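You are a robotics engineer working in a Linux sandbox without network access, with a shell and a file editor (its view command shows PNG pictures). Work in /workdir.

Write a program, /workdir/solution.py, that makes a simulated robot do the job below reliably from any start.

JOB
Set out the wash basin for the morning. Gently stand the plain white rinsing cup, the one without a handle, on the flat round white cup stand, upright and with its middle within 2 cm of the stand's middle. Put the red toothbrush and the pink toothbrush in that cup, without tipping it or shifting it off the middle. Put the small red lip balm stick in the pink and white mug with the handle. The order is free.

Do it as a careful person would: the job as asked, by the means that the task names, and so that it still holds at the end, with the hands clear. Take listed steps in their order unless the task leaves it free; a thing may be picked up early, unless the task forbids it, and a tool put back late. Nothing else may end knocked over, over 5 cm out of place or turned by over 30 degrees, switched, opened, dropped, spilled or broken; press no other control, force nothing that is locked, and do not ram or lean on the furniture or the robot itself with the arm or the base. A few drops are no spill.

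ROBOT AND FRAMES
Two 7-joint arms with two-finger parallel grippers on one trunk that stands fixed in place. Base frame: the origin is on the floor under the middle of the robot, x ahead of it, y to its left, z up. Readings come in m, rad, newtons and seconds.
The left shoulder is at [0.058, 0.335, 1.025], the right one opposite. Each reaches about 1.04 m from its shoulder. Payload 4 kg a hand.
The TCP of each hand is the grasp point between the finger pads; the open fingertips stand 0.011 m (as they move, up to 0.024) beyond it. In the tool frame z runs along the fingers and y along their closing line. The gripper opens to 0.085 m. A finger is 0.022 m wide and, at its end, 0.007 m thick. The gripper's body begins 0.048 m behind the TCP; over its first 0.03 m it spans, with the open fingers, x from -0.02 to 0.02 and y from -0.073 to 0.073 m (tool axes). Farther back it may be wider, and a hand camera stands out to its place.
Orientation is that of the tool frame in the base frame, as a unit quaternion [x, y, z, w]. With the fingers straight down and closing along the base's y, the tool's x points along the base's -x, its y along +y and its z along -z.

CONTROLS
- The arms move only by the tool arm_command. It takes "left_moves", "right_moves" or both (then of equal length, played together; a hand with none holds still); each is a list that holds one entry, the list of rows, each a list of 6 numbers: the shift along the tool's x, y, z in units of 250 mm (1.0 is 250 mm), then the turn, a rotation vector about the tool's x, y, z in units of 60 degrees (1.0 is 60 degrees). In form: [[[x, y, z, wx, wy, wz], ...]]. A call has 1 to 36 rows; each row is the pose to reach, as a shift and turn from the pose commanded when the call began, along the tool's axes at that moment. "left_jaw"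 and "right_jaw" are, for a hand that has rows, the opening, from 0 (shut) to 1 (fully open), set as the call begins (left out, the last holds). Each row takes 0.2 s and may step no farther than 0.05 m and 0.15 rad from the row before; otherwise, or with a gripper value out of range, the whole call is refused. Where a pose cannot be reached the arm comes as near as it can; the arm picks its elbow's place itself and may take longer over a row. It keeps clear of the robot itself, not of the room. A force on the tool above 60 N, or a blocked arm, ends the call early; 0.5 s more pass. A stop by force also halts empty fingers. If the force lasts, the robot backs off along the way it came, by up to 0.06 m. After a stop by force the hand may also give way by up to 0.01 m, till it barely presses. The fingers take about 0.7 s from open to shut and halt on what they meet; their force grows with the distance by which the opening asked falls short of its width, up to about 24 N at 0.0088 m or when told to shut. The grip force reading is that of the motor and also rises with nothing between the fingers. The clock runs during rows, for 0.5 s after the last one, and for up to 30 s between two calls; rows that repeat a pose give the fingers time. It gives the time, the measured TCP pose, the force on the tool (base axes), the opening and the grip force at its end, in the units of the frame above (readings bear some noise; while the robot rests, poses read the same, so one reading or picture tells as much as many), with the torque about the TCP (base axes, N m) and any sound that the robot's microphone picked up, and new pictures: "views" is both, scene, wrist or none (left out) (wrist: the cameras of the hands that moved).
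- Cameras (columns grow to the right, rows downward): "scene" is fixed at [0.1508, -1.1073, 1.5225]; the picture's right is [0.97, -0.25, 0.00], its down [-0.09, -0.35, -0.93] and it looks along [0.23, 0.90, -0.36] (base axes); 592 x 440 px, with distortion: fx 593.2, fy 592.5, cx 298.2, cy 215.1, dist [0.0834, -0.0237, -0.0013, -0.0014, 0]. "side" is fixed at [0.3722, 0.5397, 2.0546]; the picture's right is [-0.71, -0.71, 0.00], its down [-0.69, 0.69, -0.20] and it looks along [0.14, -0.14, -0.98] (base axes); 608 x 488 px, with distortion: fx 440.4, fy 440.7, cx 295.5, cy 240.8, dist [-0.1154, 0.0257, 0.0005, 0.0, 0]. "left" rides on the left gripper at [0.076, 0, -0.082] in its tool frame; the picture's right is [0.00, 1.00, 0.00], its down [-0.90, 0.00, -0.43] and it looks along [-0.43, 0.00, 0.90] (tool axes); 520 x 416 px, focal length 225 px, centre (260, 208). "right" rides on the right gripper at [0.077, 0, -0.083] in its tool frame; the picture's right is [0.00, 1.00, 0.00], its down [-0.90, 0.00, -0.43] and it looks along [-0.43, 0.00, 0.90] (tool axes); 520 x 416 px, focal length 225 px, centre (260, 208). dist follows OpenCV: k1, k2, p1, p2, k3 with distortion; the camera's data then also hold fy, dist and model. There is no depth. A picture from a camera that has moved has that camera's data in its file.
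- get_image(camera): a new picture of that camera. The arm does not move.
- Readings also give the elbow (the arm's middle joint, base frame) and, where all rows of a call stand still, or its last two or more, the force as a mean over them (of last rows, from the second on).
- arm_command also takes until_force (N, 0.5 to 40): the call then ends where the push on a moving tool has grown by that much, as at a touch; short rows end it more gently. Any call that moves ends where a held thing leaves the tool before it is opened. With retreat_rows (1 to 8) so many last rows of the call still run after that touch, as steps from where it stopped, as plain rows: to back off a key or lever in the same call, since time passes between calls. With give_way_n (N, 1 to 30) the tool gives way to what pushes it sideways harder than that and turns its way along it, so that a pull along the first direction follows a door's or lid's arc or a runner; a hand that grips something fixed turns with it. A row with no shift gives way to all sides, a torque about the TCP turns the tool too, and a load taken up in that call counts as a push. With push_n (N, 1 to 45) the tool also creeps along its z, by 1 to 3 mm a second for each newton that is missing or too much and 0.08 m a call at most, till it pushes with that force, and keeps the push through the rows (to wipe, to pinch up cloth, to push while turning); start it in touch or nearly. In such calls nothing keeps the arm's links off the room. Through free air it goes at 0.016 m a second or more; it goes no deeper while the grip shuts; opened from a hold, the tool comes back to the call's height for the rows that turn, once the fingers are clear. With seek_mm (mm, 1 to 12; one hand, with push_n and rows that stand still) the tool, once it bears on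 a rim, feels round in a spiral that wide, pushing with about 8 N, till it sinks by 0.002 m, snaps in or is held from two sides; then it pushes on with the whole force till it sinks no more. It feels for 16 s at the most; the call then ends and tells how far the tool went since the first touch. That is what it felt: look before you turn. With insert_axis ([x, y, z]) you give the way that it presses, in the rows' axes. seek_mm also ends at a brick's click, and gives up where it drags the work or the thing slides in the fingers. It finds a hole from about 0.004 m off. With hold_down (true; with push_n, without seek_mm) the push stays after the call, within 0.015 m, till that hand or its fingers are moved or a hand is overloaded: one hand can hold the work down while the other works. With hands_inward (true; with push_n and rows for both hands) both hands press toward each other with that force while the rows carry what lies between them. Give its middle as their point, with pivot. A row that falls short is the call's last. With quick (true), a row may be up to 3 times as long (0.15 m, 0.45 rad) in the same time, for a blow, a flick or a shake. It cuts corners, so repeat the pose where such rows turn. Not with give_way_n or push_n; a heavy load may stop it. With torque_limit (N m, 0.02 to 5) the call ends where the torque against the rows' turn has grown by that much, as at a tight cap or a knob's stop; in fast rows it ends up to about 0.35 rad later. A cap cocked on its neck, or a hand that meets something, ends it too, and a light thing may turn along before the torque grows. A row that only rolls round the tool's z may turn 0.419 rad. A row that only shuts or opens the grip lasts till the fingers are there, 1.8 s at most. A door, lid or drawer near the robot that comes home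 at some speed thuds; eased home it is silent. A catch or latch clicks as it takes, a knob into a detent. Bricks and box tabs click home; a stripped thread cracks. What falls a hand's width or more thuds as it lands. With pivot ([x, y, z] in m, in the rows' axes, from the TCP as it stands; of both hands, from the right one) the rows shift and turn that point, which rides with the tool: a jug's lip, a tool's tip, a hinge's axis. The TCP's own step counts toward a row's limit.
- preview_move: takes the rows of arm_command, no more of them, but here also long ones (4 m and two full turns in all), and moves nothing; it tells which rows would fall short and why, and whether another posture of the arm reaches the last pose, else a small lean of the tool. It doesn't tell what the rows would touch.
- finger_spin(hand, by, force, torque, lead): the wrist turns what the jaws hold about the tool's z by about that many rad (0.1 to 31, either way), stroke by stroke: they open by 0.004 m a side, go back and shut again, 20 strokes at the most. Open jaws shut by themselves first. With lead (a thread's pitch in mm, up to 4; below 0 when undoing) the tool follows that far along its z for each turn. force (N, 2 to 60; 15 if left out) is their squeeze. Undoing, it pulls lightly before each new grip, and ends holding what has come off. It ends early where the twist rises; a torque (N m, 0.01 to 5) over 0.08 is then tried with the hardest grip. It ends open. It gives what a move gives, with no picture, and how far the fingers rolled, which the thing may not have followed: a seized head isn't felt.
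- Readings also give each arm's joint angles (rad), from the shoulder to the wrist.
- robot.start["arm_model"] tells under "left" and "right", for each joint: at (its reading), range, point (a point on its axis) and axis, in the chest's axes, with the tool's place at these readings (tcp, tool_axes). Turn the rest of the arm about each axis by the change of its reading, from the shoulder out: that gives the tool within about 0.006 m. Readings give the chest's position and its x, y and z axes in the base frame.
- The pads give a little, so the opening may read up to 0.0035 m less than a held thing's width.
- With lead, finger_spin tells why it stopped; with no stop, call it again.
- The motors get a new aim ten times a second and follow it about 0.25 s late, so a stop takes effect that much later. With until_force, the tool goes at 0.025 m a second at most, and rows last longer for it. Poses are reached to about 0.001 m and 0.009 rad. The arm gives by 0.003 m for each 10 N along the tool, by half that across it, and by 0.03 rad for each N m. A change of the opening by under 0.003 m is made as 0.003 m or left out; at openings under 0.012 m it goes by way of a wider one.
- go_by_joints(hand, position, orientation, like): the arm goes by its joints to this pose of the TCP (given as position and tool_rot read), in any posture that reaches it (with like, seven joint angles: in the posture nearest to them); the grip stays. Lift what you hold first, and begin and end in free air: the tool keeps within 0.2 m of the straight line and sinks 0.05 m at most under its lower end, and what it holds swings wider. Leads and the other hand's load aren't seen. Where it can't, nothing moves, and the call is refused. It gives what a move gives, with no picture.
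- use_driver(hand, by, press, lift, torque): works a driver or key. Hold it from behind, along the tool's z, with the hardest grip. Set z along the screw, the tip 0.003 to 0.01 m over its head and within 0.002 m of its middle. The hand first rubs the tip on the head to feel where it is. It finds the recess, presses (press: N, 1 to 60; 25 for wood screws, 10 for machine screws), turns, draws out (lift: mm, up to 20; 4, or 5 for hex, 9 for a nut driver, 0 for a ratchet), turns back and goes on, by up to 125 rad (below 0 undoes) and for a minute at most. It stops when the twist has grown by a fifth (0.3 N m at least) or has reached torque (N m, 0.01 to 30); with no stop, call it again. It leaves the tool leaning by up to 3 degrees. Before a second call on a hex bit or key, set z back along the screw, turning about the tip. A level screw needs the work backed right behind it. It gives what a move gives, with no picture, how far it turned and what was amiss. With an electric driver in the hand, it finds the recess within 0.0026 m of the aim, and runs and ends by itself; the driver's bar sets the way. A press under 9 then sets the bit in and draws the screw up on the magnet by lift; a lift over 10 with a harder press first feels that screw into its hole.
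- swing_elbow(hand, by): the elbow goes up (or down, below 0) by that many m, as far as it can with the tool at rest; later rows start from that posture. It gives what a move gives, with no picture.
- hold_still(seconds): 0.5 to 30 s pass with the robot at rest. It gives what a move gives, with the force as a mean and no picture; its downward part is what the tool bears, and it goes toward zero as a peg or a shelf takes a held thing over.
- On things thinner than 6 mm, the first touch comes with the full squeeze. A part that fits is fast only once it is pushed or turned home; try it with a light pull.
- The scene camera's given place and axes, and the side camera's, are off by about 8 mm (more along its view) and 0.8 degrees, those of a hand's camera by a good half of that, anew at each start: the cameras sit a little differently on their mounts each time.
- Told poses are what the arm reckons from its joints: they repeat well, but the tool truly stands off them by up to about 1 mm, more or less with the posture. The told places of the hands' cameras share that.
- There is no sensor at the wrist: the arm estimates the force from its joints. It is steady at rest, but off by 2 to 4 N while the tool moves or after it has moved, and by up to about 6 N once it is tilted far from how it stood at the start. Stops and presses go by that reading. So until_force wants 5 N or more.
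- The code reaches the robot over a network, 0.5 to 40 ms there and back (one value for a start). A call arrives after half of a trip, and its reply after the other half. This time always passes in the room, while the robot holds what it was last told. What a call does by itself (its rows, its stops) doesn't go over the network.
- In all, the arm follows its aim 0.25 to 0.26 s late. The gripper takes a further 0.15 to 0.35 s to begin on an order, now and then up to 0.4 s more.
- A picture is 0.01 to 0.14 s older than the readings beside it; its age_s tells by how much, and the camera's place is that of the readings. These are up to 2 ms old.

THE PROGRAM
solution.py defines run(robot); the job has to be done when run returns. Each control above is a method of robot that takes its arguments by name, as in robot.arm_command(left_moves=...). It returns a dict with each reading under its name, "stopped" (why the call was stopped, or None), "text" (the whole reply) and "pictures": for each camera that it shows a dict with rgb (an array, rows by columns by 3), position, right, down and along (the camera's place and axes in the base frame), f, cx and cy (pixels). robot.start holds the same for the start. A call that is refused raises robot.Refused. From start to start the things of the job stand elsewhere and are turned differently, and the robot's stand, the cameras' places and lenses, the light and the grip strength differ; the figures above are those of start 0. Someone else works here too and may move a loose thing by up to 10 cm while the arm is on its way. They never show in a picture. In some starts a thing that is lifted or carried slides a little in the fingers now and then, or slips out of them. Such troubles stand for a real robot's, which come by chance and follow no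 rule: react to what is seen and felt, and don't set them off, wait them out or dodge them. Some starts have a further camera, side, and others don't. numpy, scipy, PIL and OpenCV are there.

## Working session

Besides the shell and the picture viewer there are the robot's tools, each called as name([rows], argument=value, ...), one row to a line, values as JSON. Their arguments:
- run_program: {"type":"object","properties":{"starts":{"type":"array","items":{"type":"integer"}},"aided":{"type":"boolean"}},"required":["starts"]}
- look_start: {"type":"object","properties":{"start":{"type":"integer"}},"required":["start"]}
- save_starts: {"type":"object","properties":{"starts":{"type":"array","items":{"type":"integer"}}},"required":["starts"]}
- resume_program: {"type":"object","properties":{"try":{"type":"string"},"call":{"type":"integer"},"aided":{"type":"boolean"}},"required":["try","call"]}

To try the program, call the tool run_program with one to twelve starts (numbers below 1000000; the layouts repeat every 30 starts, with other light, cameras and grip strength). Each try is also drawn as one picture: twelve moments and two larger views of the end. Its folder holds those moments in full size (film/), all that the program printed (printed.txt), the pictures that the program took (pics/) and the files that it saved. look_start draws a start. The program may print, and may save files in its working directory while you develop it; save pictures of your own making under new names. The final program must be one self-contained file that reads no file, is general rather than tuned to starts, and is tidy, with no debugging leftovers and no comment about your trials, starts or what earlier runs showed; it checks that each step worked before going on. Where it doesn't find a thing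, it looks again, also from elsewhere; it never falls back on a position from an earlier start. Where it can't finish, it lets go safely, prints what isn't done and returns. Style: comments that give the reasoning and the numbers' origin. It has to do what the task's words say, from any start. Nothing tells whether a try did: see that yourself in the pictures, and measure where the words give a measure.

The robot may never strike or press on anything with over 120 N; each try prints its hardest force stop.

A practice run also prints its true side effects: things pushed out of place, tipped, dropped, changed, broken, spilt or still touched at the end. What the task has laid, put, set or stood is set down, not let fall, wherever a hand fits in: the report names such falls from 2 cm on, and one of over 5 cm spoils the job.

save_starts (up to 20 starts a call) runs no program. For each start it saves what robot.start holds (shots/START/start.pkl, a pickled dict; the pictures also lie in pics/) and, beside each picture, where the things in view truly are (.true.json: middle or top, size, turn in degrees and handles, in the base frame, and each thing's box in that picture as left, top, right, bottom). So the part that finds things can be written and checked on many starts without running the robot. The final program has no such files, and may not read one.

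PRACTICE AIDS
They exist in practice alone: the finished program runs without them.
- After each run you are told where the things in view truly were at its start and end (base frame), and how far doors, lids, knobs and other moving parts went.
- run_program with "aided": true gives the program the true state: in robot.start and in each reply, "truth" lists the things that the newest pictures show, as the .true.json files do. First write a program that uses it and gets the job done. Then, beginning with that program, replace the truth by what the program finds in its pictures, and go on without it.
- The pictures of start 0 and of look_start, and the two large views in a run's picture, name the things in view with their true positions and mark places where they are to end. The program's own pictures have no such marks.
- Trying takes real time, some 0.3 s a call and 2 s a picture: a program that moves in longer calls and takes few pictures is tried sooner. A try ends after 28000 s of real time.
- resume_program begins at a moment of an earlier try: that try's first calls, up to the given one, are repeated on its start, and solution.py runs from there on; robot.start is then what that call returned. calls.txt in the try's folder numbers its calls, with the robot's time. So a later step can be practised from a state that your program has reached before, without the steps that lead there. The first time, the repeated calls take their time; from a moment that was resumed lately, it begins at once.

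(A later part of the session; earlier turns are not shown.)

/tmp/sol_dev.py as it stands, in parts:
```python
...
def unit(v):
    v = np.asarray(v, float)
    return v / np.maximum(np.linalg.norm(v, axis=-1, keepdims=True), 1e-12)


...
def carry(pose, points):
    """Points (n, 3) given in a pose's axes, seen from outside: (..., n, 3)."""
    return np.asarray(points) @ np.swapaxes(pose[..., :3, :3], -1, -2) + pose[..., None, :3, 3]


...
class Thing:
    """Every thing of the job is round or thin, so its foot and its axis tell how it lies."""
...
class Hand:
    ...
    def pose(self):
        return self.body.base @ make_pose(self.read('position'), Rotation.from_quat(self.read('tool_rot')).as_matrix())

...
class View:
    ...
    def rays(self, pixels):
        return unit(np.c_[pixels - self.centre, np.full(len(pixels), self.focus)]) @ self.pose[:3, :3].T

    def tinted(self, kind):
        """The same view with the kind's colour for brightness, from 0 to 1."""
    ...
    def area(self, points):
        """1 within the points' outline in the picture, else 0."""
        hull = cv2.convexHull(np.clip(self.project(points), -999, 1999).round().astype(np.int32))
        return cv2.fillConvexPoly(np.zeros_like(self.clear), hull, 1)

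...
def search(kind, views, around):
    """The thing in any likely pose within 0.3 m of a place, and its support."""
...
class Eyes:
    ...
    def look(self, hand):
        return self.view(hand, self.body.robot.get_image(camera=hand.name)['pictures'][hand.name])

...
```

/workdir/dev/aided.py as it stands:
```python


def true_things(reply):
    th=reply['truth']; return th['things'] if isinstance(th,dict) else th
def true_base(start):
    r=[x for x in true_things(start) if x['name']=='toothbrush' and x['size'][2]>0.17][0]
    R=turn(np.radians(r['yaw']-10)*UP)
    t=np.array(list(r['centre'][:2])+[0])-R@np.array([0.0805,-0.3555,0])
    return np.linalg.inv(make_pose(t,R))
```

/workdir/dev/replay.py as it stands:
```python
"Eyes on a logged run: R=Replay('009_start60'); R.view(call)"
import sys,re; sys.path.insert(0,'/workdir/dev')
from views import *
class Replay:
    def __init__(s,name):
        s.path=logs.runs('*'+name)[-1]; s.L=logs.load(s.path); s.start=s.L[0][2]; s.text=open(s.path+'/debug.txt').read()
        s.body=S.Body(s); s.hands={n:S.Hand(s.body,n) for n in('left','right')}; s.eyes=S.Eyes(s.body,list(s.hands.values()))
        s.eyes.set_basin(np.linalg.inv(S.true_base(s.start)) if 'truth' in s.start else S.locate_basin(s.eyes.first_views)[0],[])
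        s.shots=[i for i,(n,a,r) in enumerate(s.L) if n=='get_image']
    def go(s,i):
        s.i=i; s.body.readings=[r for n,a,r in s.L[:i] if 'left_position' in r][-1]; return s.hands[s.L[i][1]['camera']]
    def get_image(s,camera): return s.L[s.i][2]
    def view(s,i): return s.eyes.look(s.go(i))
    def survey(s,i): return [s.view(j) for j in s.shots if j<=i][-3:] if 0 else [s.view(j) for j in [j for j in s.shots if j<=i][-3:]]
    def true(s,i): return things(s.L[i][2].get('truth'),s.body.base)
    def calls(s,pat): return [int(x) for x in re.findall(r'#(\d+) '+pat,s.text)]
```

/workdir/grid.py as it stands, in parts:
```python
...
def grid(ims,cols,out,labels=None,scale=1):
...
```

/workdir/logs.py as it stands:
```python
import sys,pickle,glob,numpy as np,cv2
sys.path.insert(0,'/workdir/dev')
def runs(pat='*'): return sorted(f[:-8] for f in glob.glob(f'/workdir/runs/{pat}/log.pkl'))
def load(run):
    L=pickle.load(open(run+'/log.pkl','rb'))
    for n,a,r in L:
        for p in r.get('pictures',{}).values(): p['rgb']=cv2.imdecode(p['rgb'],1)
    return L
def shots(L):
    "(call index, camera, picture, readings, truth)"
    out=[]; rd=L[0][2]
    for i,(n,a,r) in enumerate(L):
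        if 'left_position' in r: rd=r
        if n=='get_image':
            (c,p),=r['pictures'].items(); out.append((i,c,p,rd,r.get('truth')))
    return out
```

```bash
cd /workdir && cat dev/pics.py dev/views.py; grep -n "get_image" runs/010_start107/calls.txt | cut -c1-60 | tr '\n' ';'; echo; grep -n "get_image" runs/010_start96/calls.txt | cut -c1-30 | tr '\n' ';'
```

```text
"pics.py run call[,call..] [x0 y0 x1 y1 scale] ... -> v/a.png"
import sys; sys.path.insert(0,'/workdir')
import logs,grid,cv2
def get(run,calls,box=None):
    L=logs.load(logs.runs('*'+run)[-1]); out=[]
    for c in calls:
        while not L[c][2].get('pictures'): c-=1
        im=list(L[c][2]['pictures'].values())[0]['rgb'][...,::-1]
        out.append((im[box[1]:box[3],box[0]:box[2]] if box else im,'%s#%d'%(run,c)))
    return out
if __name__=='__main__':
    box=[int(x) for x in sys.argv[1].split(',')] if sys.argv[1]!='-' else None; o=[]
    for a in sys.argv[4:]:
        r,c=a.split(':'); o+=get(r,[int(x) for x in c.split(',')],box)
    grid.grid([i for i,l in o],int(sys.argv[3]),'/workdir/v/a.png',[l for i,l in o],float(sys.argv[2]))
from data import *
import common,grid
SV=pickle.load(open('/tmp/startmounts.pkl','rb'))
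def view(p,pose,w=0.085):
    v=S.View(p,pose); return v
def wrist(p,B,m,w=0.085):
    v=S.View(p,B@cam(p)@m); T=v.pose@np.linalg.inv(S.TOLD_MOUNT@m); b=S.hand_balls(w); v.cover_gripper(S.carry(T,b[:,:3]),b[:,3]); return v
def start_views():
    for n in common.starts():
        st=common.load(n); st['truth']=common.truth(n); B=S.true_base(st)
        for h in('left','right'): yield wrist(st['pictures'][h],B,SV[n,h])
def run_views(far=0.22):
    for run in FULL:
        R=Run(run)
        for s in R.shots:
            if s['w']>0.0845 and s['tool'][2,3]>0.95: yield wrist(s['p'],R.base,corr(MOUNTS[run,s['hand']]))
def draw(v,outline,im=None,col=(0,255,0),k=1):
    if im is None: im=cv2.resize(v.rgb[...,::-1].astype('u1'),None,fx=k,fy=k,interpolation=cv2.INTER_CUBIC)
    p,n=v.strokes(outline)
    for a,b in zip(p,n):
        if abs(a).max()<3000: a=(a+.5)*k-.5; cv2.line(im,tuple((a*16).astype(int)),tuple(((a+3*b)*16).astype(int)),col,1,cv2.LINE_AA,4)
    return im
6:6 18.2 s get_image;8:8 21.2 s get_image;10:10 23.8 s get_image;12:12 29.2 s get_image;14:14 30.8 s get_image;17:17 36.0 s get_image;20:20 41.8 s get_image;23:23 45.7 s get_image;27:27 53.2 s get_image;29:29 56.2 s get_image;31:31 58.7 s get_image;33:33 63.3 s get_image;35:35 65.0 s get_image;38:38 70.3 s get_image;41:41 76.8 s get_image;42:42 76.9 s get_image;45:45 84.5 s get_image;50:50 94.5 s get_image;52:52 97.5 s get_image;54:54 100.0 s get_image;56:56 105.5 s get_image;58:58 107.1 s get_image;61:61 112.3 s get_image;64:64 119.9 s get_image;66:66 122.2 s get_image;68:68 125.3 s get_image;70:70 127.7 s get_image;72:72 132.2 s get_image;75:75 138.2 s get_image;80:80 148.0 s get_image;82:82 150.9 s get_image;84:84 153.2 s get_image;86:86 158.9 s get_image;98:98 184.5 s get_image;100:100 187.6 s get_image;102:102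 190.2 s get_image;107:107 199.4 s get_image;109:109 201.0 s get_image;111:111 202.6 s get_image;115:115 210.6 s get_image;117:117 212.2 s get_image;120:120 217.4 s get_image;123:123 222.9 s get_image;124:124 223.0 s get_image;127:127 229.2 s get_image;132:132 238.8 s get_image;134:134 241.9 s get_image;136:136 244.8 s get_image;138:138 250.3 s get_image;140:140 253.7 s get_image;142:142 257.0 s get_image;
2:2 9.3 s get_image;4:4 12.7 s get_image;6:6 15.6 s get_image;8:8 20.3 s get_image;10:10 22.0 s get_image;13:13 27.0 s get_image;16:16 31.0 s get_image;19:19 34.9 s get_image;23:23 42.5 s get_image;25:25 45.7 s get_image;27:27 48.3 s get_image;29:29 52.6 s get_image;31:31 54.3 s get_image;34:34 59.9 s get_image;37:37 66.9 s get_image;38:38 67.0 s get_image;41:41 74.4 s get_image;46:46 84.2 s get_image;48:48 87.3 s get_image;50:50 89.9 s get_image;52:52 95.3 s get_image;54:54 97.0 s get_image;57:57 102.3 s get_image;60:60 111.7 s get_image;61:61 111.8 s get_image;64:64 119.0 s get_image;69:69 129.0 s get_image;71:71 132.2 s get_image;73:73 134.9 s get_image;78:78 144.6 s get_image;80:80 149.4 s get_image;82:82 153.3 s get_image;86:86 160.7 s get_image;88:88 162.3 s get_image;91:91 167.6 s get_image;94:94 172.9 s get_image;95:95 173.0 s get_image;98:98 179.1 s get_image;103:103 189.4 s get_image;105:105 192.1 s get_image;107:107 194.4 s get_image;109:109 199.4 s get_image;111:111 203.1 s get_image;113:113 206.3 s get_image;120:120 220.4 s get_image;123:123 223.7 s get_image;125:125 226.9 s get_image;127:127 229.5 s get_image;132:132 238.8 s get_image;134:134 241.6 s get_image;136:136 243.8 s get_image;
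```

```bash
cd /workdir && python3 dev/pics.py 100,0,420,300 1.5 3 start107:80,82,84 start96:109,111,113 start107:64 start104:63 start102:68
```

```text
(no output)
```

View /workdir/v/a.png

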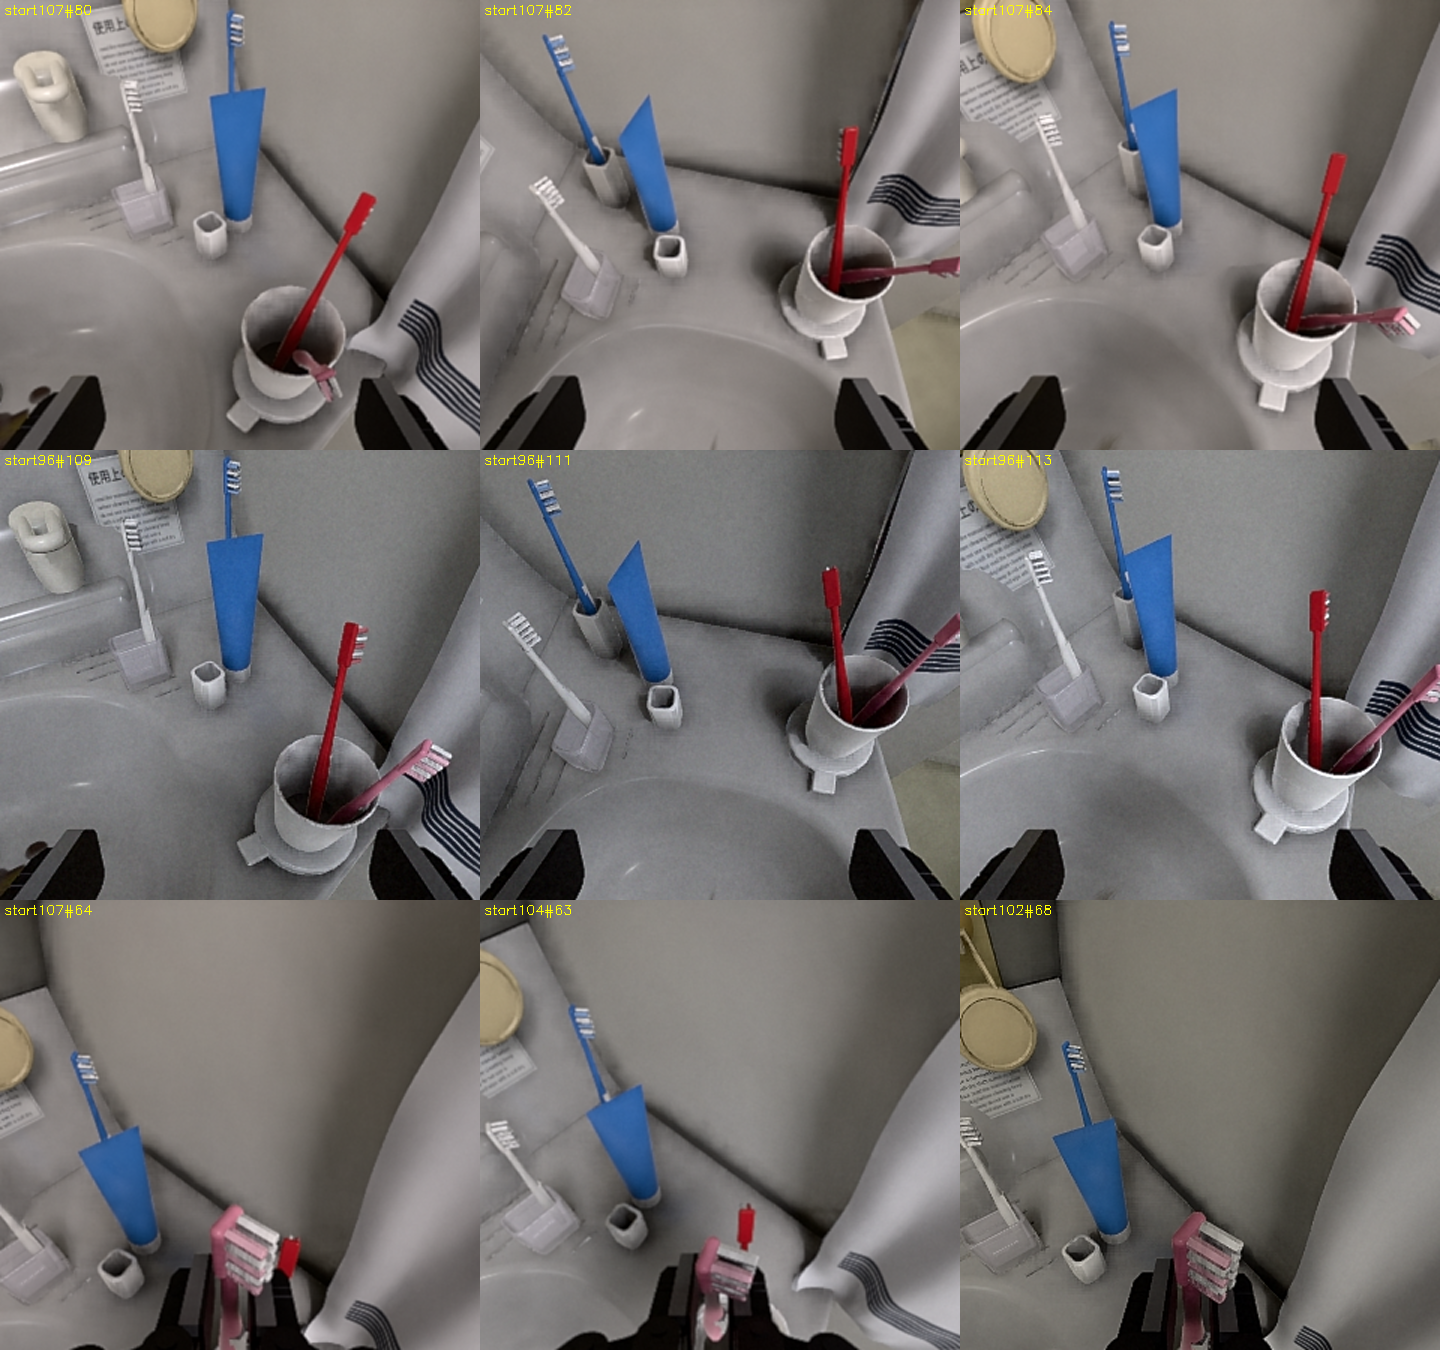

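```bash
cd /workdir && cat > dev/t_gap.py <<'E'
import sys; sys.path.insert(0,'/workdir/dev')
from replay import *
import cv2
ims=[];labs=[]
for name in sys.argv[1:]:
    R=Replay(name)
    for i in R.calls('rinsing cup [-0-9.]+\n')[:2]:
        v=R.view(i); im=v.rgb[230:416,200:320,::-1].astype('u1')
        ims.append(im); labs.append(name[-3:]+'#%d '%i+re.search(r'rim #%d rinsing cup (.*)'%i,R.text)[1])
grid.grid(ims,6,'/workdir/v/a.png',labs,2.2)
E
python3 dev/t_gap.py 010_start107 010_start104 010_start102 010_start96 010_start97 010_start100 010_start105 010_start106 010_start109
```

```text
(no output)
```

View /workdir/v/a.png

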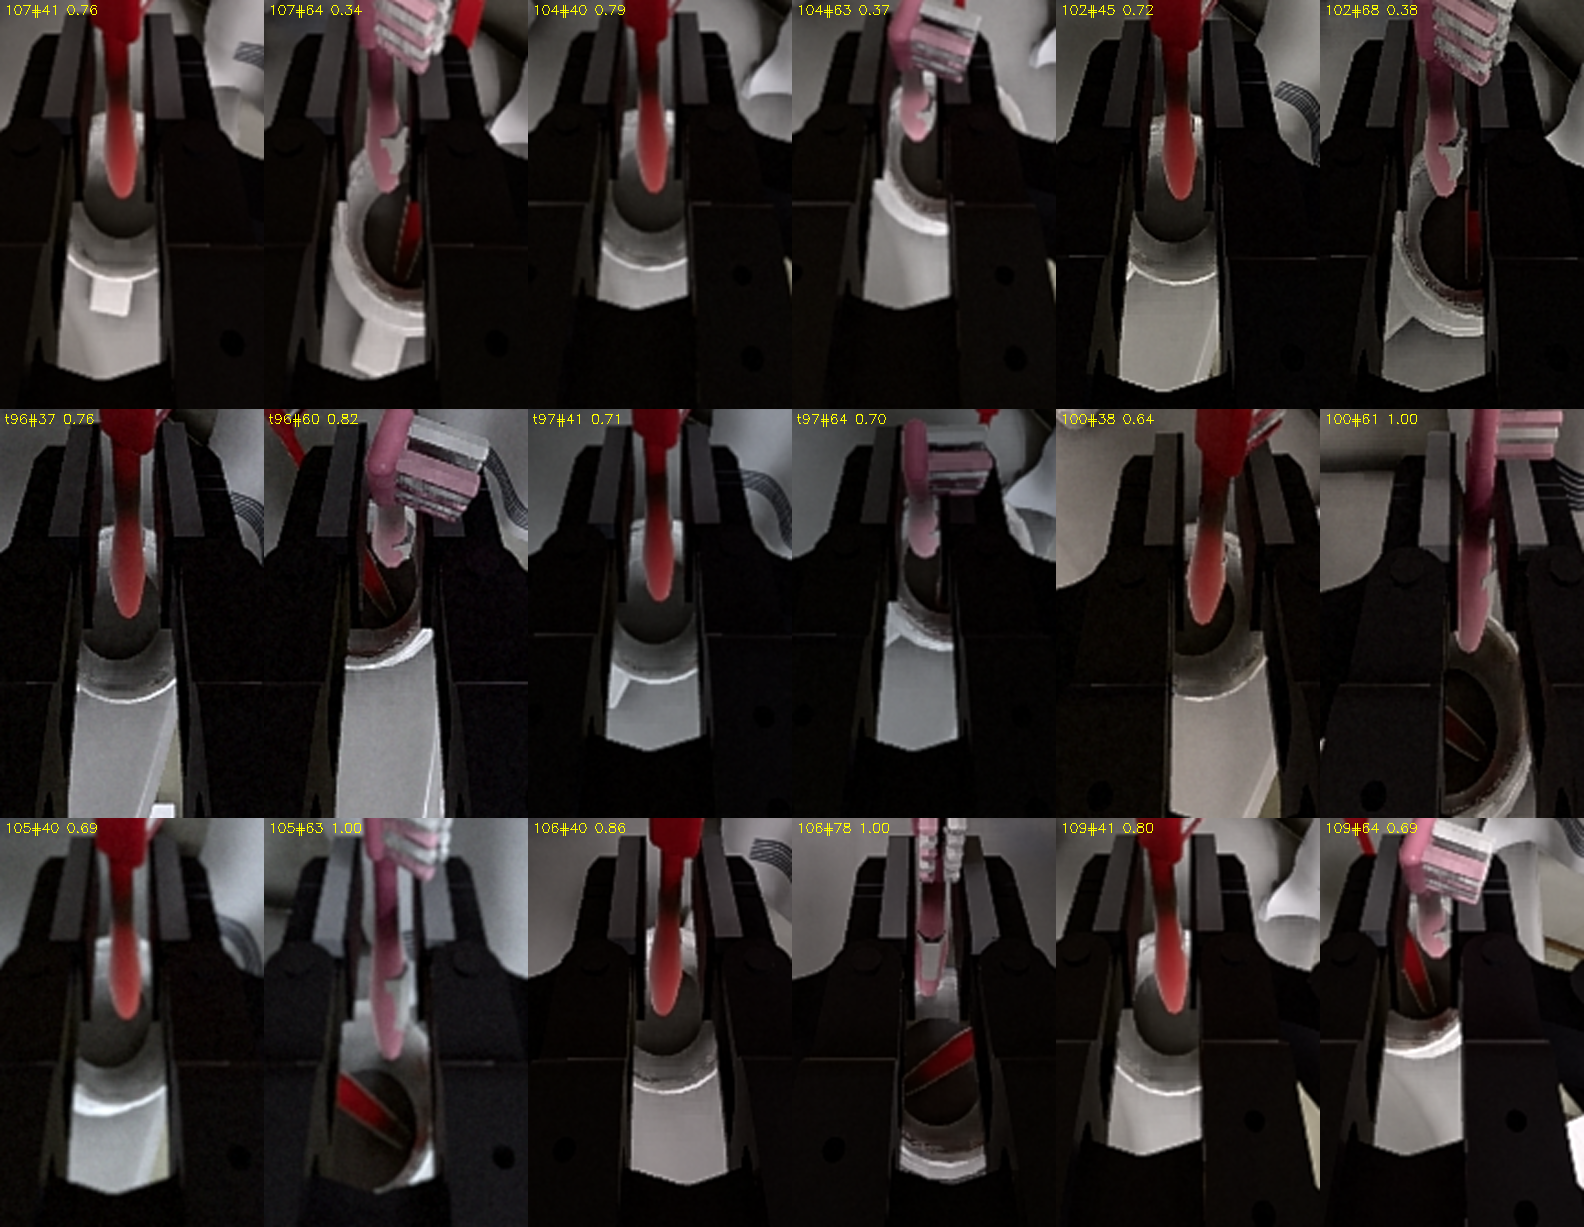

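```bash
cd /workdir && grep -h "MOVED" runs/009*/debug.txt runs/010*/debug.txt | grep -v "red tooth" | cut -c1-120; grep -H '!!' runs/009*/debug.txt runs/010*/debug.txt | cut -c1-200; grep -h "grasp pink" runs/010*/debug.txt; cat dev/fake.py dev/all.sh
```

```text
  ** MOVED rinsing cup (15.0 -34.0 0.0) tilt 0 busy None clock 29.2
  ** MOVED pink toothbrush (-116.0 -189.0 5.0) tilt 28 busy None clock 292.7
  ** MOVED pink toothbrush (116.0 189.0 -5.0) tilt 14 busy None clock 292.7
  ** MOVED pink toothbrush (-116.0 -189.0 5.0) tilt 28 busy None clock 301.4
  ** MOVED pink toothbrush (116.0 189.0 -5.0) tilt 14 busy None clock 301.4
  ** MOVED pink toothbrush (-116.0 -189.0 5.0) tilt 28 busy None clock 309.6
  ** MOVED pink toothbrush (116.0 189.0 -5.0) tilt 14 busy None clock 359.0
  ** MOVED pink toothbrush (-116.0 -189.0 5.0) tilt 28 busy None clock 362.1
  ** MOVED pink toothbrush (116.0 189.0 -5.0) tilt 14 busy None clock 362.1
  ** MOVED pink toothbrush (-116.0 -189.0 5.0) tilt 28 busy None clock 364.9
  ** MOVED pink toothbrush (116.0 189.0 -5.0) tilt 14 busy None clock 364.9
  ** MOVED rinsing cup (-4.0 -4.0 -1.0) tilt 0 busy pink toothbrush clock 130.5
  ** MOVED pink toothbrush (-223.0 -63.0 4.0) tilt 27 busy None clock 142.4
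  ** MOVED pink toothbrush (223.0 63.0 -4.0) tilt 6 busy None clock 142.4
  ** MOVED pink toothbrush (-223.0 -63.0 4.0) tilt 27 busy None clock 144.2
  ** MOVED pink toothbrush (223.0 63.0 -4.0) tilt 6 busy None clock 144.2
  ** MOVED pink toothbrush (-223.0 -63.0 4.0) tilt 27 busy None clock 160.4
  ** #65 MOVED white (8.0 1.0 1.0) yaw 1.0 tilt 7 busy pink toothbrush
  ** #60 MOVED white (8.0 1.0 1.0) yaw 0.0 tilt 6 busy pink toothbrush
  ** #76 MOVED white (-3.0 -5.0 0.0) yaw 0.0 tilt 4 busy pink toothbrush
  ** #57 MOVED white (7.0 2.0 1.0) yaw 0.0 tilt 6 busy pink toothbrush
  grasp pink toothbrush right heading -75 pitch 20 opening 0.024 gap 0.0086
  grasp pink toothbrush left heading -55 pitch 28 opening 0.04 gap 0.0040
  grasp pink toothbrush left heading -70 pitch 38 opening 0.024 gap 0.0078
  grasp pink toothbrush left heading -55 pitch 20 opening 0.04 gap 0.0030
  grasp pink toothbrush left heading 5 pitch 20 opening 0.024 gap 0.0080
  grasp pink toothbrush left heading 0 pitch 28 opening 0.024 gap 0.0093
  grasp pink toothbrush left heading -55 pitch 28 opening 0.04 gap 0.0053
  grasp pink toothbrush left heading -109 pitch 8 opening 0.04 gap 0.0151
  grasp pink toothbrush left heading -70 pitch 38 opening 0.024 gap 0.0081
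  grasp pink toothbrush right heading -45 pitch 28 opening 0.024 gap 0.0022
  grasp pink toothbrush left heading -70 pitch 38 opening 0.024 gap 0.0083
  grasp pink toothbrush left heading -55 pitch 20 opening 0.04 gap 0.0053
  grasp pink toothbrush left heading -70 pitch 38 opening 0.024 gap 0.0063
  grasp pink toothbrush left heading -60 pitch 28 opening 0.04 gap 0.0176
  grasp pink toothbrush left heading -70 pitch 38 opening 0.024 gap 0.0106
"""kinematic stand-in for the robot"""
import sys,pickle,json,io,contextlib,time,numpy as np
sys.path.insert(0,'/workdir')
import common
def load_src(extra=()):
    import glob,types
    m=types.ModuleType('sol'); sys.modules['sol']=m
    src=''.join(open(f).read() for f in sorted(glob.glob('/workdir/src/[a-z]_*.py'))+list(extra))
    open('/tmp/sol_dev.py','w').write(src)
    exec(compile(src,'/tmp/sol_dev.py','exec'),m.__dict__); return m
S=load_src(['/workdir/dev/aided.py'])
class Refused(Exception): pass
class Fake:
    Refused=Refused
    def __init__(s,n):
        s.start=common.load(n); s.start['truth']=common.truth(n)
        s.base=S.true_base(s.start); s.ch={h:S.Chain(s.start,h) for h in('left','right')}
        s.q={h:np.array(s.start[h+'_joint angles']) for h in s.ch}; s.w={h:0.085 for h in s.ch}; s.held={}; s.clock=0
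        import data; s.things={k:S.Thing(k,c-S.UP*k.length/2,S.UP) for k,(c,x) in data.things(s.start['truth'],s.base).items()}
        s.nj=s.njl=0; s.minbend=9; s.minroom=9; s.sw=[]; s.mingap=9
    def pose(s,h): return s.ch[h].forward(s.q[h])[0]
    def read(s,stopped=None):
        r={'stopped':stopped,'clock':round(s.clock,1),'pictures':{}}
        for h in s.ch:
            p,pts,_=s.ch[h].forward(s.q[h])
            r.update({h+'_position':p[:3,3],h+'_tool_rot':S.Rotation.from_matrix(p[:3,:3]).as_quat(),h+'_grip_width':s.w[h],h+'_joint angles':s.q[h].round(3),h+'_elbow':pts[3],h+'_force':[0,0,0],h+'_gripper_force':20*(h in s.held)})
        return r
    def arm_command(s,until_force=None,**a):
        for h in s.ch:
            if h+'_moves' not in a: continue
            rows=np.array(a[h+'_moves'][0]); assert len(rows)<=36
            p0=s.pose(h)
            if h+'_jaw' in a:
                w=a[h+'_jaw']*0.085
                if h in s.held:
                    if w>s.w[h]: s.held.pop(h); s.w[h]=w
                else:
                    s.w[h]=w; P=s.base@p0
                    for k,t in s.things.items():
                        pts=t.at(np.linspace(0,k.length,40)); d=np.linalg.norm(pts-(P[:3,3]+0.006*P[:3,2]),axis=1).min()
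                        if d<0.012 and w<2*k.top_radius-0.003: s.held[h]=t.moved(np.linalg.inv(P)); s.w[h]=2*k.top_radius-0.002
            prev=np.eye(4)
            for i,row in enumerate(rows):
                d=S.make_pose(row[:3]*0.25,S.turn(row[3:]*np.radians(60))); st=np.linalg.inv(prev)@d; prev=d
                assert np.linalg.norm(st[:3,3])<=0.05 and np.linalg.norm(S.turn_of(st[:3,:3]))<=0.15
                q=s.ch[h].solve(p0@d,s.q[h]); s.clock+=0.2
                if q is None: return s.read('falls short')
                s.q[h]=q; s.minbend=min(s.minbend,q[5]); s.minroom=min(s.minroom,s.ch[h].room(q))
                P=s.base@s.pose(h); hb=S.hand_balls(s.w[h])
                gs=[S.clearance(S.carry(P,hb[:,:3]),hb[:,3],[x]) for x in S.ROOM]
                if min(gs)<min(0.003,s.mingap-0.002): print('gap',round(min(gs),4),int(np.argmin(gs)),P[:3,3].round(3),P[:3,2].round(2),round(s.clock),h in s.held,i,len(rows))
                s.mingap=min(s.mingap,*gs)
                if h in s.held:
                    t=s.things[s.held[h].kind]=s.held[h].moved(P)
                    floor=s.things[S.STAND].top[2] if t.kind is S.CUP else s.things[S.MUG if t.kind is S.BALM else S.CUP].foot[2]+0.005
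                    if until_force and t.foot[2]<floor+0.0005: return s.read('the force on the tool changed by as much as was asked')
        s.clock+=0.5
        return s.read()
    def go_by_joints(s,hand,position,orientation,like):
        q=s.ch[hand].solve(S.make_pose(position,S.Rotation.from_quat(orientation).as_matrix()),np.array(like))
        s.clock+=0.6+3*np.abs(q-s.q[hand]).max(); s.q[hand]=q; s.nj+=1
        if hand in s.held: s.things[s.held[hand].kind]=s.held[hand].moved(s.base@s.pose(hand)); s.njl+=1
        return s.read()
def install(f):
    class FakeEyes:
        def __init__(s,body,hands): s.body=body; s.first_views=[]
        def set_basin(s,*a): s.body.base=f.base
        def align(s,v): pass
        def look(s,hand): return None
        look_through=look
    S.Eyes=FakeEyes; S.rim_support=lambda *a:1; S.locate_basin=lambda v:(None,1); S.find_things=lambda kinds,v,a:{k:f.things[k] for k in kinds}; S.find_again=lambda t,v:(f.things[t.kind],1)
def main():
    pg,pp,tr=S.Job.plan_grasp,S.Job.plan_place,S.Hand.travel
    def hp(p): return 'heading %.0f pitch %.0f'%(S.heading_of(p[:3,2]),np.degrees(np.arcsin(-p[2,2])))
    def g(job,h,t):
        r=pg(job,h,t); print('  grasp',t.kind.name,h.name,hp(r[0]),'opening',r[1],'gap %.4f'%S.least_gap(S.way_in(r[0][None]),S.hand_balls(r[1]),job.shapes(t.kind))[0]); return r
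    def p(job,h):
        r=pp(job,h); print('  place',hp(r[1]),'lean to %.0f'%S.heading_of(r[1][:3,:3]@h.load.axis),'gap %.4f'%S.least_gap(S.way_in(r[1][None]),S.hand_balls(S.release_opening(h)),job.shapes(h.load.kind))[0]); return r
    def t(h,goal,*a):
        r=tr(h,goal,*a)
        if r: print('travel',r,h.pose[:3,3].round(3),goal[:3,3].round(3))
        return r
    S.Job.plan_grasp,S.Job.plan_place,S.Hand.travel=g,p,t
    for n in map(int,sys.argv[2:]):
        f=Fake(n); install(f); out=io.StringIO(); t0=time.time()
        with contextlib.redirect_stdout(out): S.run(f)
        L=out.getvalue().splitlines()
        print(n,'clock %.0f room %.2f gap %.3f cpu %.0f joints %d laden %d'%(f.clock,f.minroom,f.mingap,time.time()-t0,f.nj,f.njl),[l for l in L if l[0]!=' '],flush=True)
        if sys.argv[1]=='1': print('\n'.join(L))
if __name__=='__main__':
    sys.modules['fake']=sys.modules['__main__']; main()
cd /workdir; (python3 dev/fake.py ${1:-0} $(seq 0 14) > /tmp/f1.txt &  python3 dev/fake.py ${1:-0} $(seq 15 31) > /tmp/f2.txt; wait); cat /tmp/f1.txt /tmp/f2.txt
```

```bash
cd /workdir && python3 dev/pics.py 150,120,370,330 1.8 4 start102:62,65 start105:57,60 start96:54,57 start110:73,76 start109:58,61 start104:57,60; for s in 102 105 96 110 109 104; do grep -A5 "grasp pink" runs/010_start$s/debug.txt | head -5 | cut -c1-150; done
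```

```text
  grasp pink toothbrush left heading -55 pitch 28 opening 0.04 gap 0.0040
  again #60 s0.78 shift (-0.2 -0.7 -0.0) pink toothbrush (144.9 -286.0 877.8) t0 err (3.8 -0.4 2.8) true tilt 0
  again #62 s0.78 shift (-0.3 0.1 -0.0) pink toothbrush (144.7 -285.9 877.8) t0 err (3.5 -0.3 2.8) true tilt 0
  ** #65 MOVED white (8.0 1.0 1.0) yaw 1.0 tilt 7 busy pink toothbrush
    #65 gripped pink toothbrush (144.7 -285.9 877.8) t0 err (5.0 -0.3 2.8) true tilt 0 w 0.0136
  grasp pink toothbrush left heading -55 pitch 20 opening 0.04 gap 0.0030
  again #55 s0.75 shift (1.4 -0.5 -0.0) pink toothbrush (146.4 -288.6 877.6) t0 err (3.2 -1.4 2.6) true tilt 0
  again #57 s0.77 shift (-0.2 0.3 -0.0) pink toothbrush (146.2 -288.4 877.6) t0 err (3.0 -1.2 2.6) true tilt 0
  ** #60 MOVED white (8.0 1.0 1.0) yaw 0.0 tilt 6 busy pink toothbrush
    #60 gripped pink toothbrush (146.2 -288.3 877.6) t0 err (3.8 -0.4 2.6) true tilt 0 w 0.0136
  grasp pink toothbrush left heading -70 pitch 38 opening 0.024 gap 0.0063
  again #52 s0.71 shift (0.1 -1.7 -0.0) pink toothbrush (145.0 -286.4 876.2) t0 err (3.7 -1.1 1.2) true tilt 0
  again #54 s0.72 shift (0.3 -0.2 -0.0) pink toothbrush (145.3 -286.6 876.2) t0 err (4.0 -1.4 1.2) true tilt 0
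  ** #57 MOVED white (7.0 2.0 1.0) yaw 0.0 tilt 6 busy pink toothbrush
    #57 gripped pink toothbrush (145.4 -286.6 876.2) t0 err (4.1 -1.3 1.2) true tilt 0 w 0.0129
  grasp pink toothbrush right heading -45 pitch 28 opening 0.024 gap 0.0022
  again #68 s0.76 shift (-0.2 -0.3 -0.0) pink toothbrush (153.4 -287.2 875.4) t0 err (4.1 -0.7 0.4) true tilt 0
  again #70 s0.71 shift (-0.2 -0.4 -0.0) pink toothbrush (153.2 -287.5 875.4) t0 err (3.9 -1.1 0.4) true tilt 0
    #73 gripped pink toothbrush (153.1 -287.6 875.4) t0 err (3.8 -0.2 0.4) true tilt 0 w 0.0139
  place heading -22 pitch 31 lean to 30 gap 0.0129
  grasp pink toothbrush left heading -70 pitch 38 opening 0.024 gap 0.0081
  again #56 s0.77 shift (0.9 -0.8 -0.0) pink toothbrush (144.0 -285.2 878.3) t0 err (2.3 -0.1 3.3) true tilt 0
  again #58 s0.75 shift (0.0 0.1 -0.0) pink toothbrush (144.0 -285.1 878.3) t0 err (2.4 -0.0 3.3) true tilt 0
    #61 gripped pink toothbrush (144.0 -285.1 878.3) t0 err (3.1 -0.7 2.3) true tilt 0 w 0.0128
  place heading -66 pitch 40 lean to -135 gap 0.0117
  grasp pink toothbrush left heading -70 pitch 38 opening 0.024 gap 0.0078
  again #55 s0.78 shift (0.8 -1.2 -0.0) pink toothbrush (144.9 -285.0 878.6) t0 err (4.2 -1.0 3.6) true tilt 0
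  again #57 s0.76 shift (-0.1 0.1 -0.0) pink toothbrush (144.8 -284.9 878.6) t0 err (4.1 -0.9 3.6) true tilt 0
    #60 gripped pink toothbrush (145.3 -284.7 878.6) t0 err (4.6 -0.7 3.6) true tilt 0 w 0.0125
  place heading -54 pitch 38 lean to 30 gap 0.0117
```

View /workdir/v/a.png

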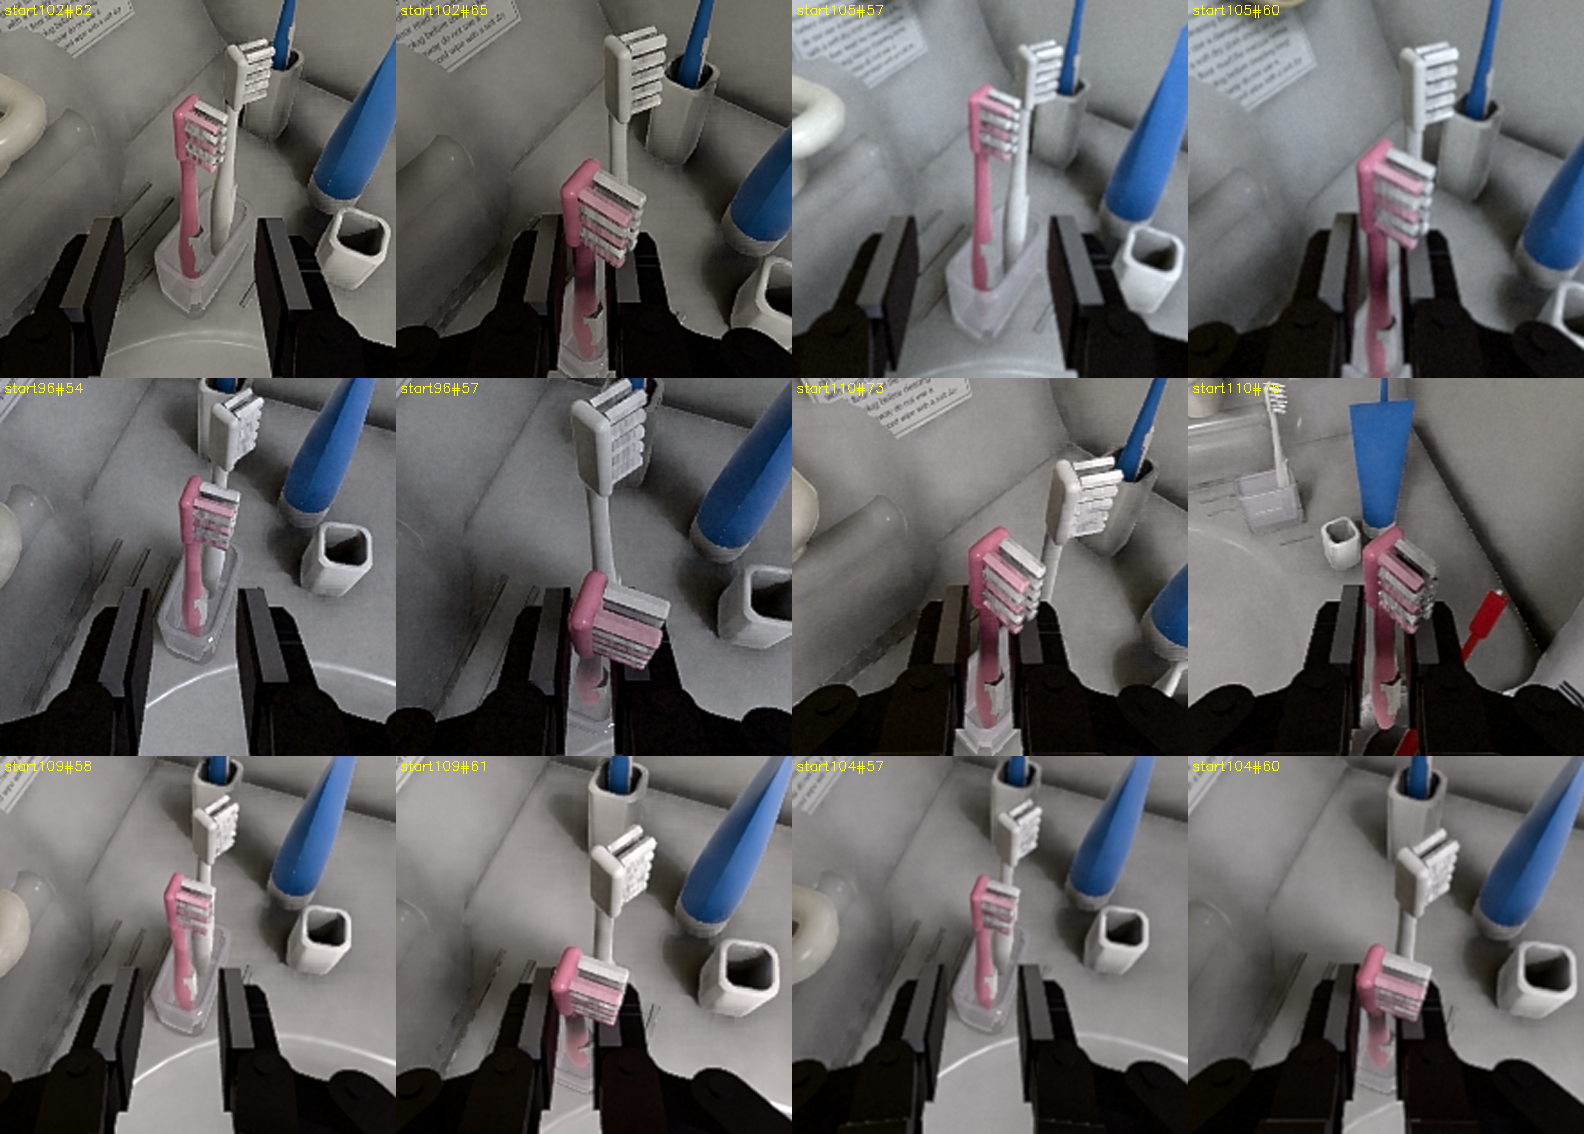

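```bash
cd /workdir && cp -r src old/src_2 && cat > dev/t_foot.py <<'E'
import sys,glob; sys.path.insert(0,'/workdir/dev')
from replay import *
import cv2
from scipy import ndimage
ims=[];labs=[]
for path in sorted(glob.glob('/workdir/runs/010_*')):
    name=path.split('/')[-1]; R=Replay(name)
    for kind in (S.RED,S.PINK):
        m=re.search(r'#(\d+) gripped %s \((.*?)\)'%kind.name,R.text); i=int(m[1])
        h=R.go(i); mid=np.array([float(x) for x in m[2].split()])/1000
        # same frame as the run used: keep only the height and rebuild from the grasp rule
        P=h.pose; up=P[:3,:3].T@S.UP; up=S.unit(up*(1,0,1)); pivot=np.array([0,0,0.010])
        load=S.Thing(kind,pivot-(kind.length-0.049)*up,up)
        for what in ('gripped','over','down'):
            j=int(re.search(r'#(\d+) %s %s'%(what,kind.name),R.text)[1]); h=R.go(j); h.load=None
            v=R.eyes.look(h).tinted(kind); half=h.opening/2+0.0005
            slot=v.area(S.carry(h.pose,[(x,y,z) for x in(-0.011,0.011) for y in(-half,half) for z in(-0.045,0.03)]))
            px=np.argwhere(ndimage.binary_opening(v.light*slot>0.35,np.ones((2,2))))[:,::-1]
            low=px[px[:,1]>=px[:,1].max()-3]; p=np.array([low[:,0].mean(),px[:,1].max()])
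            ray=v.rays(p[None])[0]; c=v.pose[:3,3]; foot=S.carry(h.pose,[load.foot])[0]
            off=h.pose[:3,:3].T@(c+ray*((foot-c)@ray)-foot)
            side=np.cross([0,1,0],up)
            print(name[-3:],kind.name[:4],what,'fwd %.1f side %.1f'%(-1000*off@side,1000*off[1]),'w',h.opening,'pitch %.0f'%np.degrees(np.arcsin(-up[2])))
E
python3 dev/t_foot.py | paste - - - | cut -c1-200
```

```text
100 red  gripped fwd 0.9 side 1.5 w 0.014 pitch 28	100 red  over fwd -3.7 side 1.6 w 0.014 pitch 28	100 red  down fwd -30.6 side -2.0 w 0.014 pitch 28
100 pink gripped fwd -0.9 side 3.8 w 0.01 pitch 20	100 pink over fwd -0.9 side 3.5 w 0.01 pitch 20	100 pink down fwd 20.4 side 6.0 w 0.01 pitch 20
102 red  gripped fwd 4.9 side 0.1 w 0.0136 pitch 28	102 red  over fwd -2.2 side 0.3 w 0.0136 pitch 28	102 red  down fwd 4.0 side 0.3 w 0.0136 pitch 28
102 pink gripped fwd -3.6 side 0.7 w 0.0136 pitch 28	102 pink over fwd -4.3 side 1.1 w 0.0136 pitch 28	102 pink down fwd 3.8 side 0.1 w 0.0136 pitch 28
104 red  gripped fwd 6.1 side 0.2 w 0.0134 pitch 28	104 red  over fwd -2.8 side 0.8 w 0.0134 pitch 28	104 red  down fwd 6.0 side -0.3 w 0.0134 pitch 28
104 pink gripped fwd -2.6 side 0.7 w 0.0125 pitch 38	104 pink over fwd -4.7 side 0.9 w 0.0125 pitch 38	104 pink down fwd 20.1 side -0.8 w 0.0099 pitch 38
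105 red  gripped fwd 4.5 side 1.5 w 0.0136 pitch 28	105 red  over fwd -2.4 side 1.7 w 0.0136 pitch 28	105 red  down fwd 6.1 side 1.3 w 0.0136 pitch 28
105 pink gripped fwd 0.1 side 1.0 w 0.0136 pitch 19	105 pink over fwd -3.7 side 1.2 w 0.0136 pitch 19	105 pink down fwd 10.3 side 1.0 w 0.0136 pitch 19
106 red  gripped fwd 6.4 side -0.9 w 0.0133 pitch 28	106 red  over fwd -1.9 side -1.5 w 0.0133 pitch 28	106 red  down fwd 4.3 side -1.0 w 0.0129 pitch 28
106 pink gripped fwd 5.6 side -3.8 w 0.0099 pitch 28	106 pink over fwd 1.3 side -1.1 w 0.0099 pitch 28	106 pink down fwd 23.1 side 0.1 w 0.0099 pitch 28
107 red  gripped fwd 5.9 side -0.4 w 0.0137 pitch 28	107 red  over fwd -1.5 side -0.0 w 0.0137 pitch 28	107 red  down fwd 5.0 side -0.3 w 0.0137 pitch 28
107 pink gripped fwd -2.1 side 1.1 w 0.0137 pitch 28	107 pink over fwd 0.1 side -0.8 w 0.0137 pitch 28	107 pink down fwd 23.4 side -1.5 w 0.0137 pitch 28
109 red  gripped fwd 5.9 side -0.7 w 0.0134 pitch 28	109 red  over fwd -1.4 side -0.4 w 0.0134 pitch 28	109 red  down fwd 5.5 side -1.7 w 0.0134 pitch 28
109 pink gripped fwd -2.0 side -0.2 w 0.0128 pitch 38	109 pink over fwd -3.0 side -0.5 w 0.0125 pitch 38	109 pink down fwd 19.7 side 3.7 w 0.0125 pitch 38
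110 red  gripped fwd 2.2 side 1.3 w 0.0136 pitch 28	110 red  over fwd -3.6 side 1.4 w 0.0133 pitch 28	110 red  down fwd -28.1 side 15.0 w 0.0133 pitch 28
110 pink gripped fwd -2.8 side 1.3 w 0.0139 pitch 28	110 pink over fwd -3.1 side 1.4 w 0.0139 pitch 28	110 pink down fwd 18.7 side 1.2 w 0.0139 pitch 28
t92 red  gripped fwd 4.8 side -0.0 w 0.0136 pitch 28	t92 red  over fwd -2.2 side -0.1 w 0.0136 pitch 28	t92 red  down fwd -23.6 side 13.6 w 0.0136 pitch 28
t92 pink gripped fwd -3.5 side -0.6 w 0.0127 pitch 38	t92 pink over fwd -4.3 side 0.0 w 0.0124 pitch 38	t92 pink down fwd 9.0 side 5.2 w 0.0124 pitch 38
t93 red  gripped fwd 5.3 side 1.1 w 0.0137 pitch 28	t93 red  over fwd -3.6 side 0.6 w 0.0137 pitch 28	t93 red  down fwd 2.3 side 1.4 w 0.0137 pitch 28
t93 pink gripped fwd 1.3 side 1.4 w 0.0137 pitch 20	t93 pink over fwd -3.2 side 0.0 w 0.0137 pitch 20	t93 pink down fwd 9.9 side 1.2 w 0.0137 pitch 20
t96 red  gripped fwd 4.3 side -0.0 w 0.0135 pitch 28	t96 red  over fwd -2.2 side 0.8 w 0.0135 pitch 28	t96 red  down fwd -27.9 side 12.2 w 0.0135 pitch 28
t96 pink gripped fwd -4.1 side -4.4 w 0.0129 pitch 38	t96 pink over fwd -4.6 side 2.1 w 0.0123 pitch 38	t96 pink down fwd 7.0 side 14.6 w 0.0123 pitch 38
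t97 red  gripped fwd 5.1 side -0.3 w 0.0137 pitch 28	t97 red  over fwd -1.4 side -0.8 w 0.0137 pitch 28	t97 red  down fwd 4.1 side -0.7 w 0.0137 pitch 28
t97 pink gripped fwd -5.1 side 1.1 w 0.01 pitch 38	t97 pink over fwd 2.3 side 0.3 w 0.01 pitch 38	t97 pink down fwd 17.4 side 5.5 w 0.01 pitch 38
```

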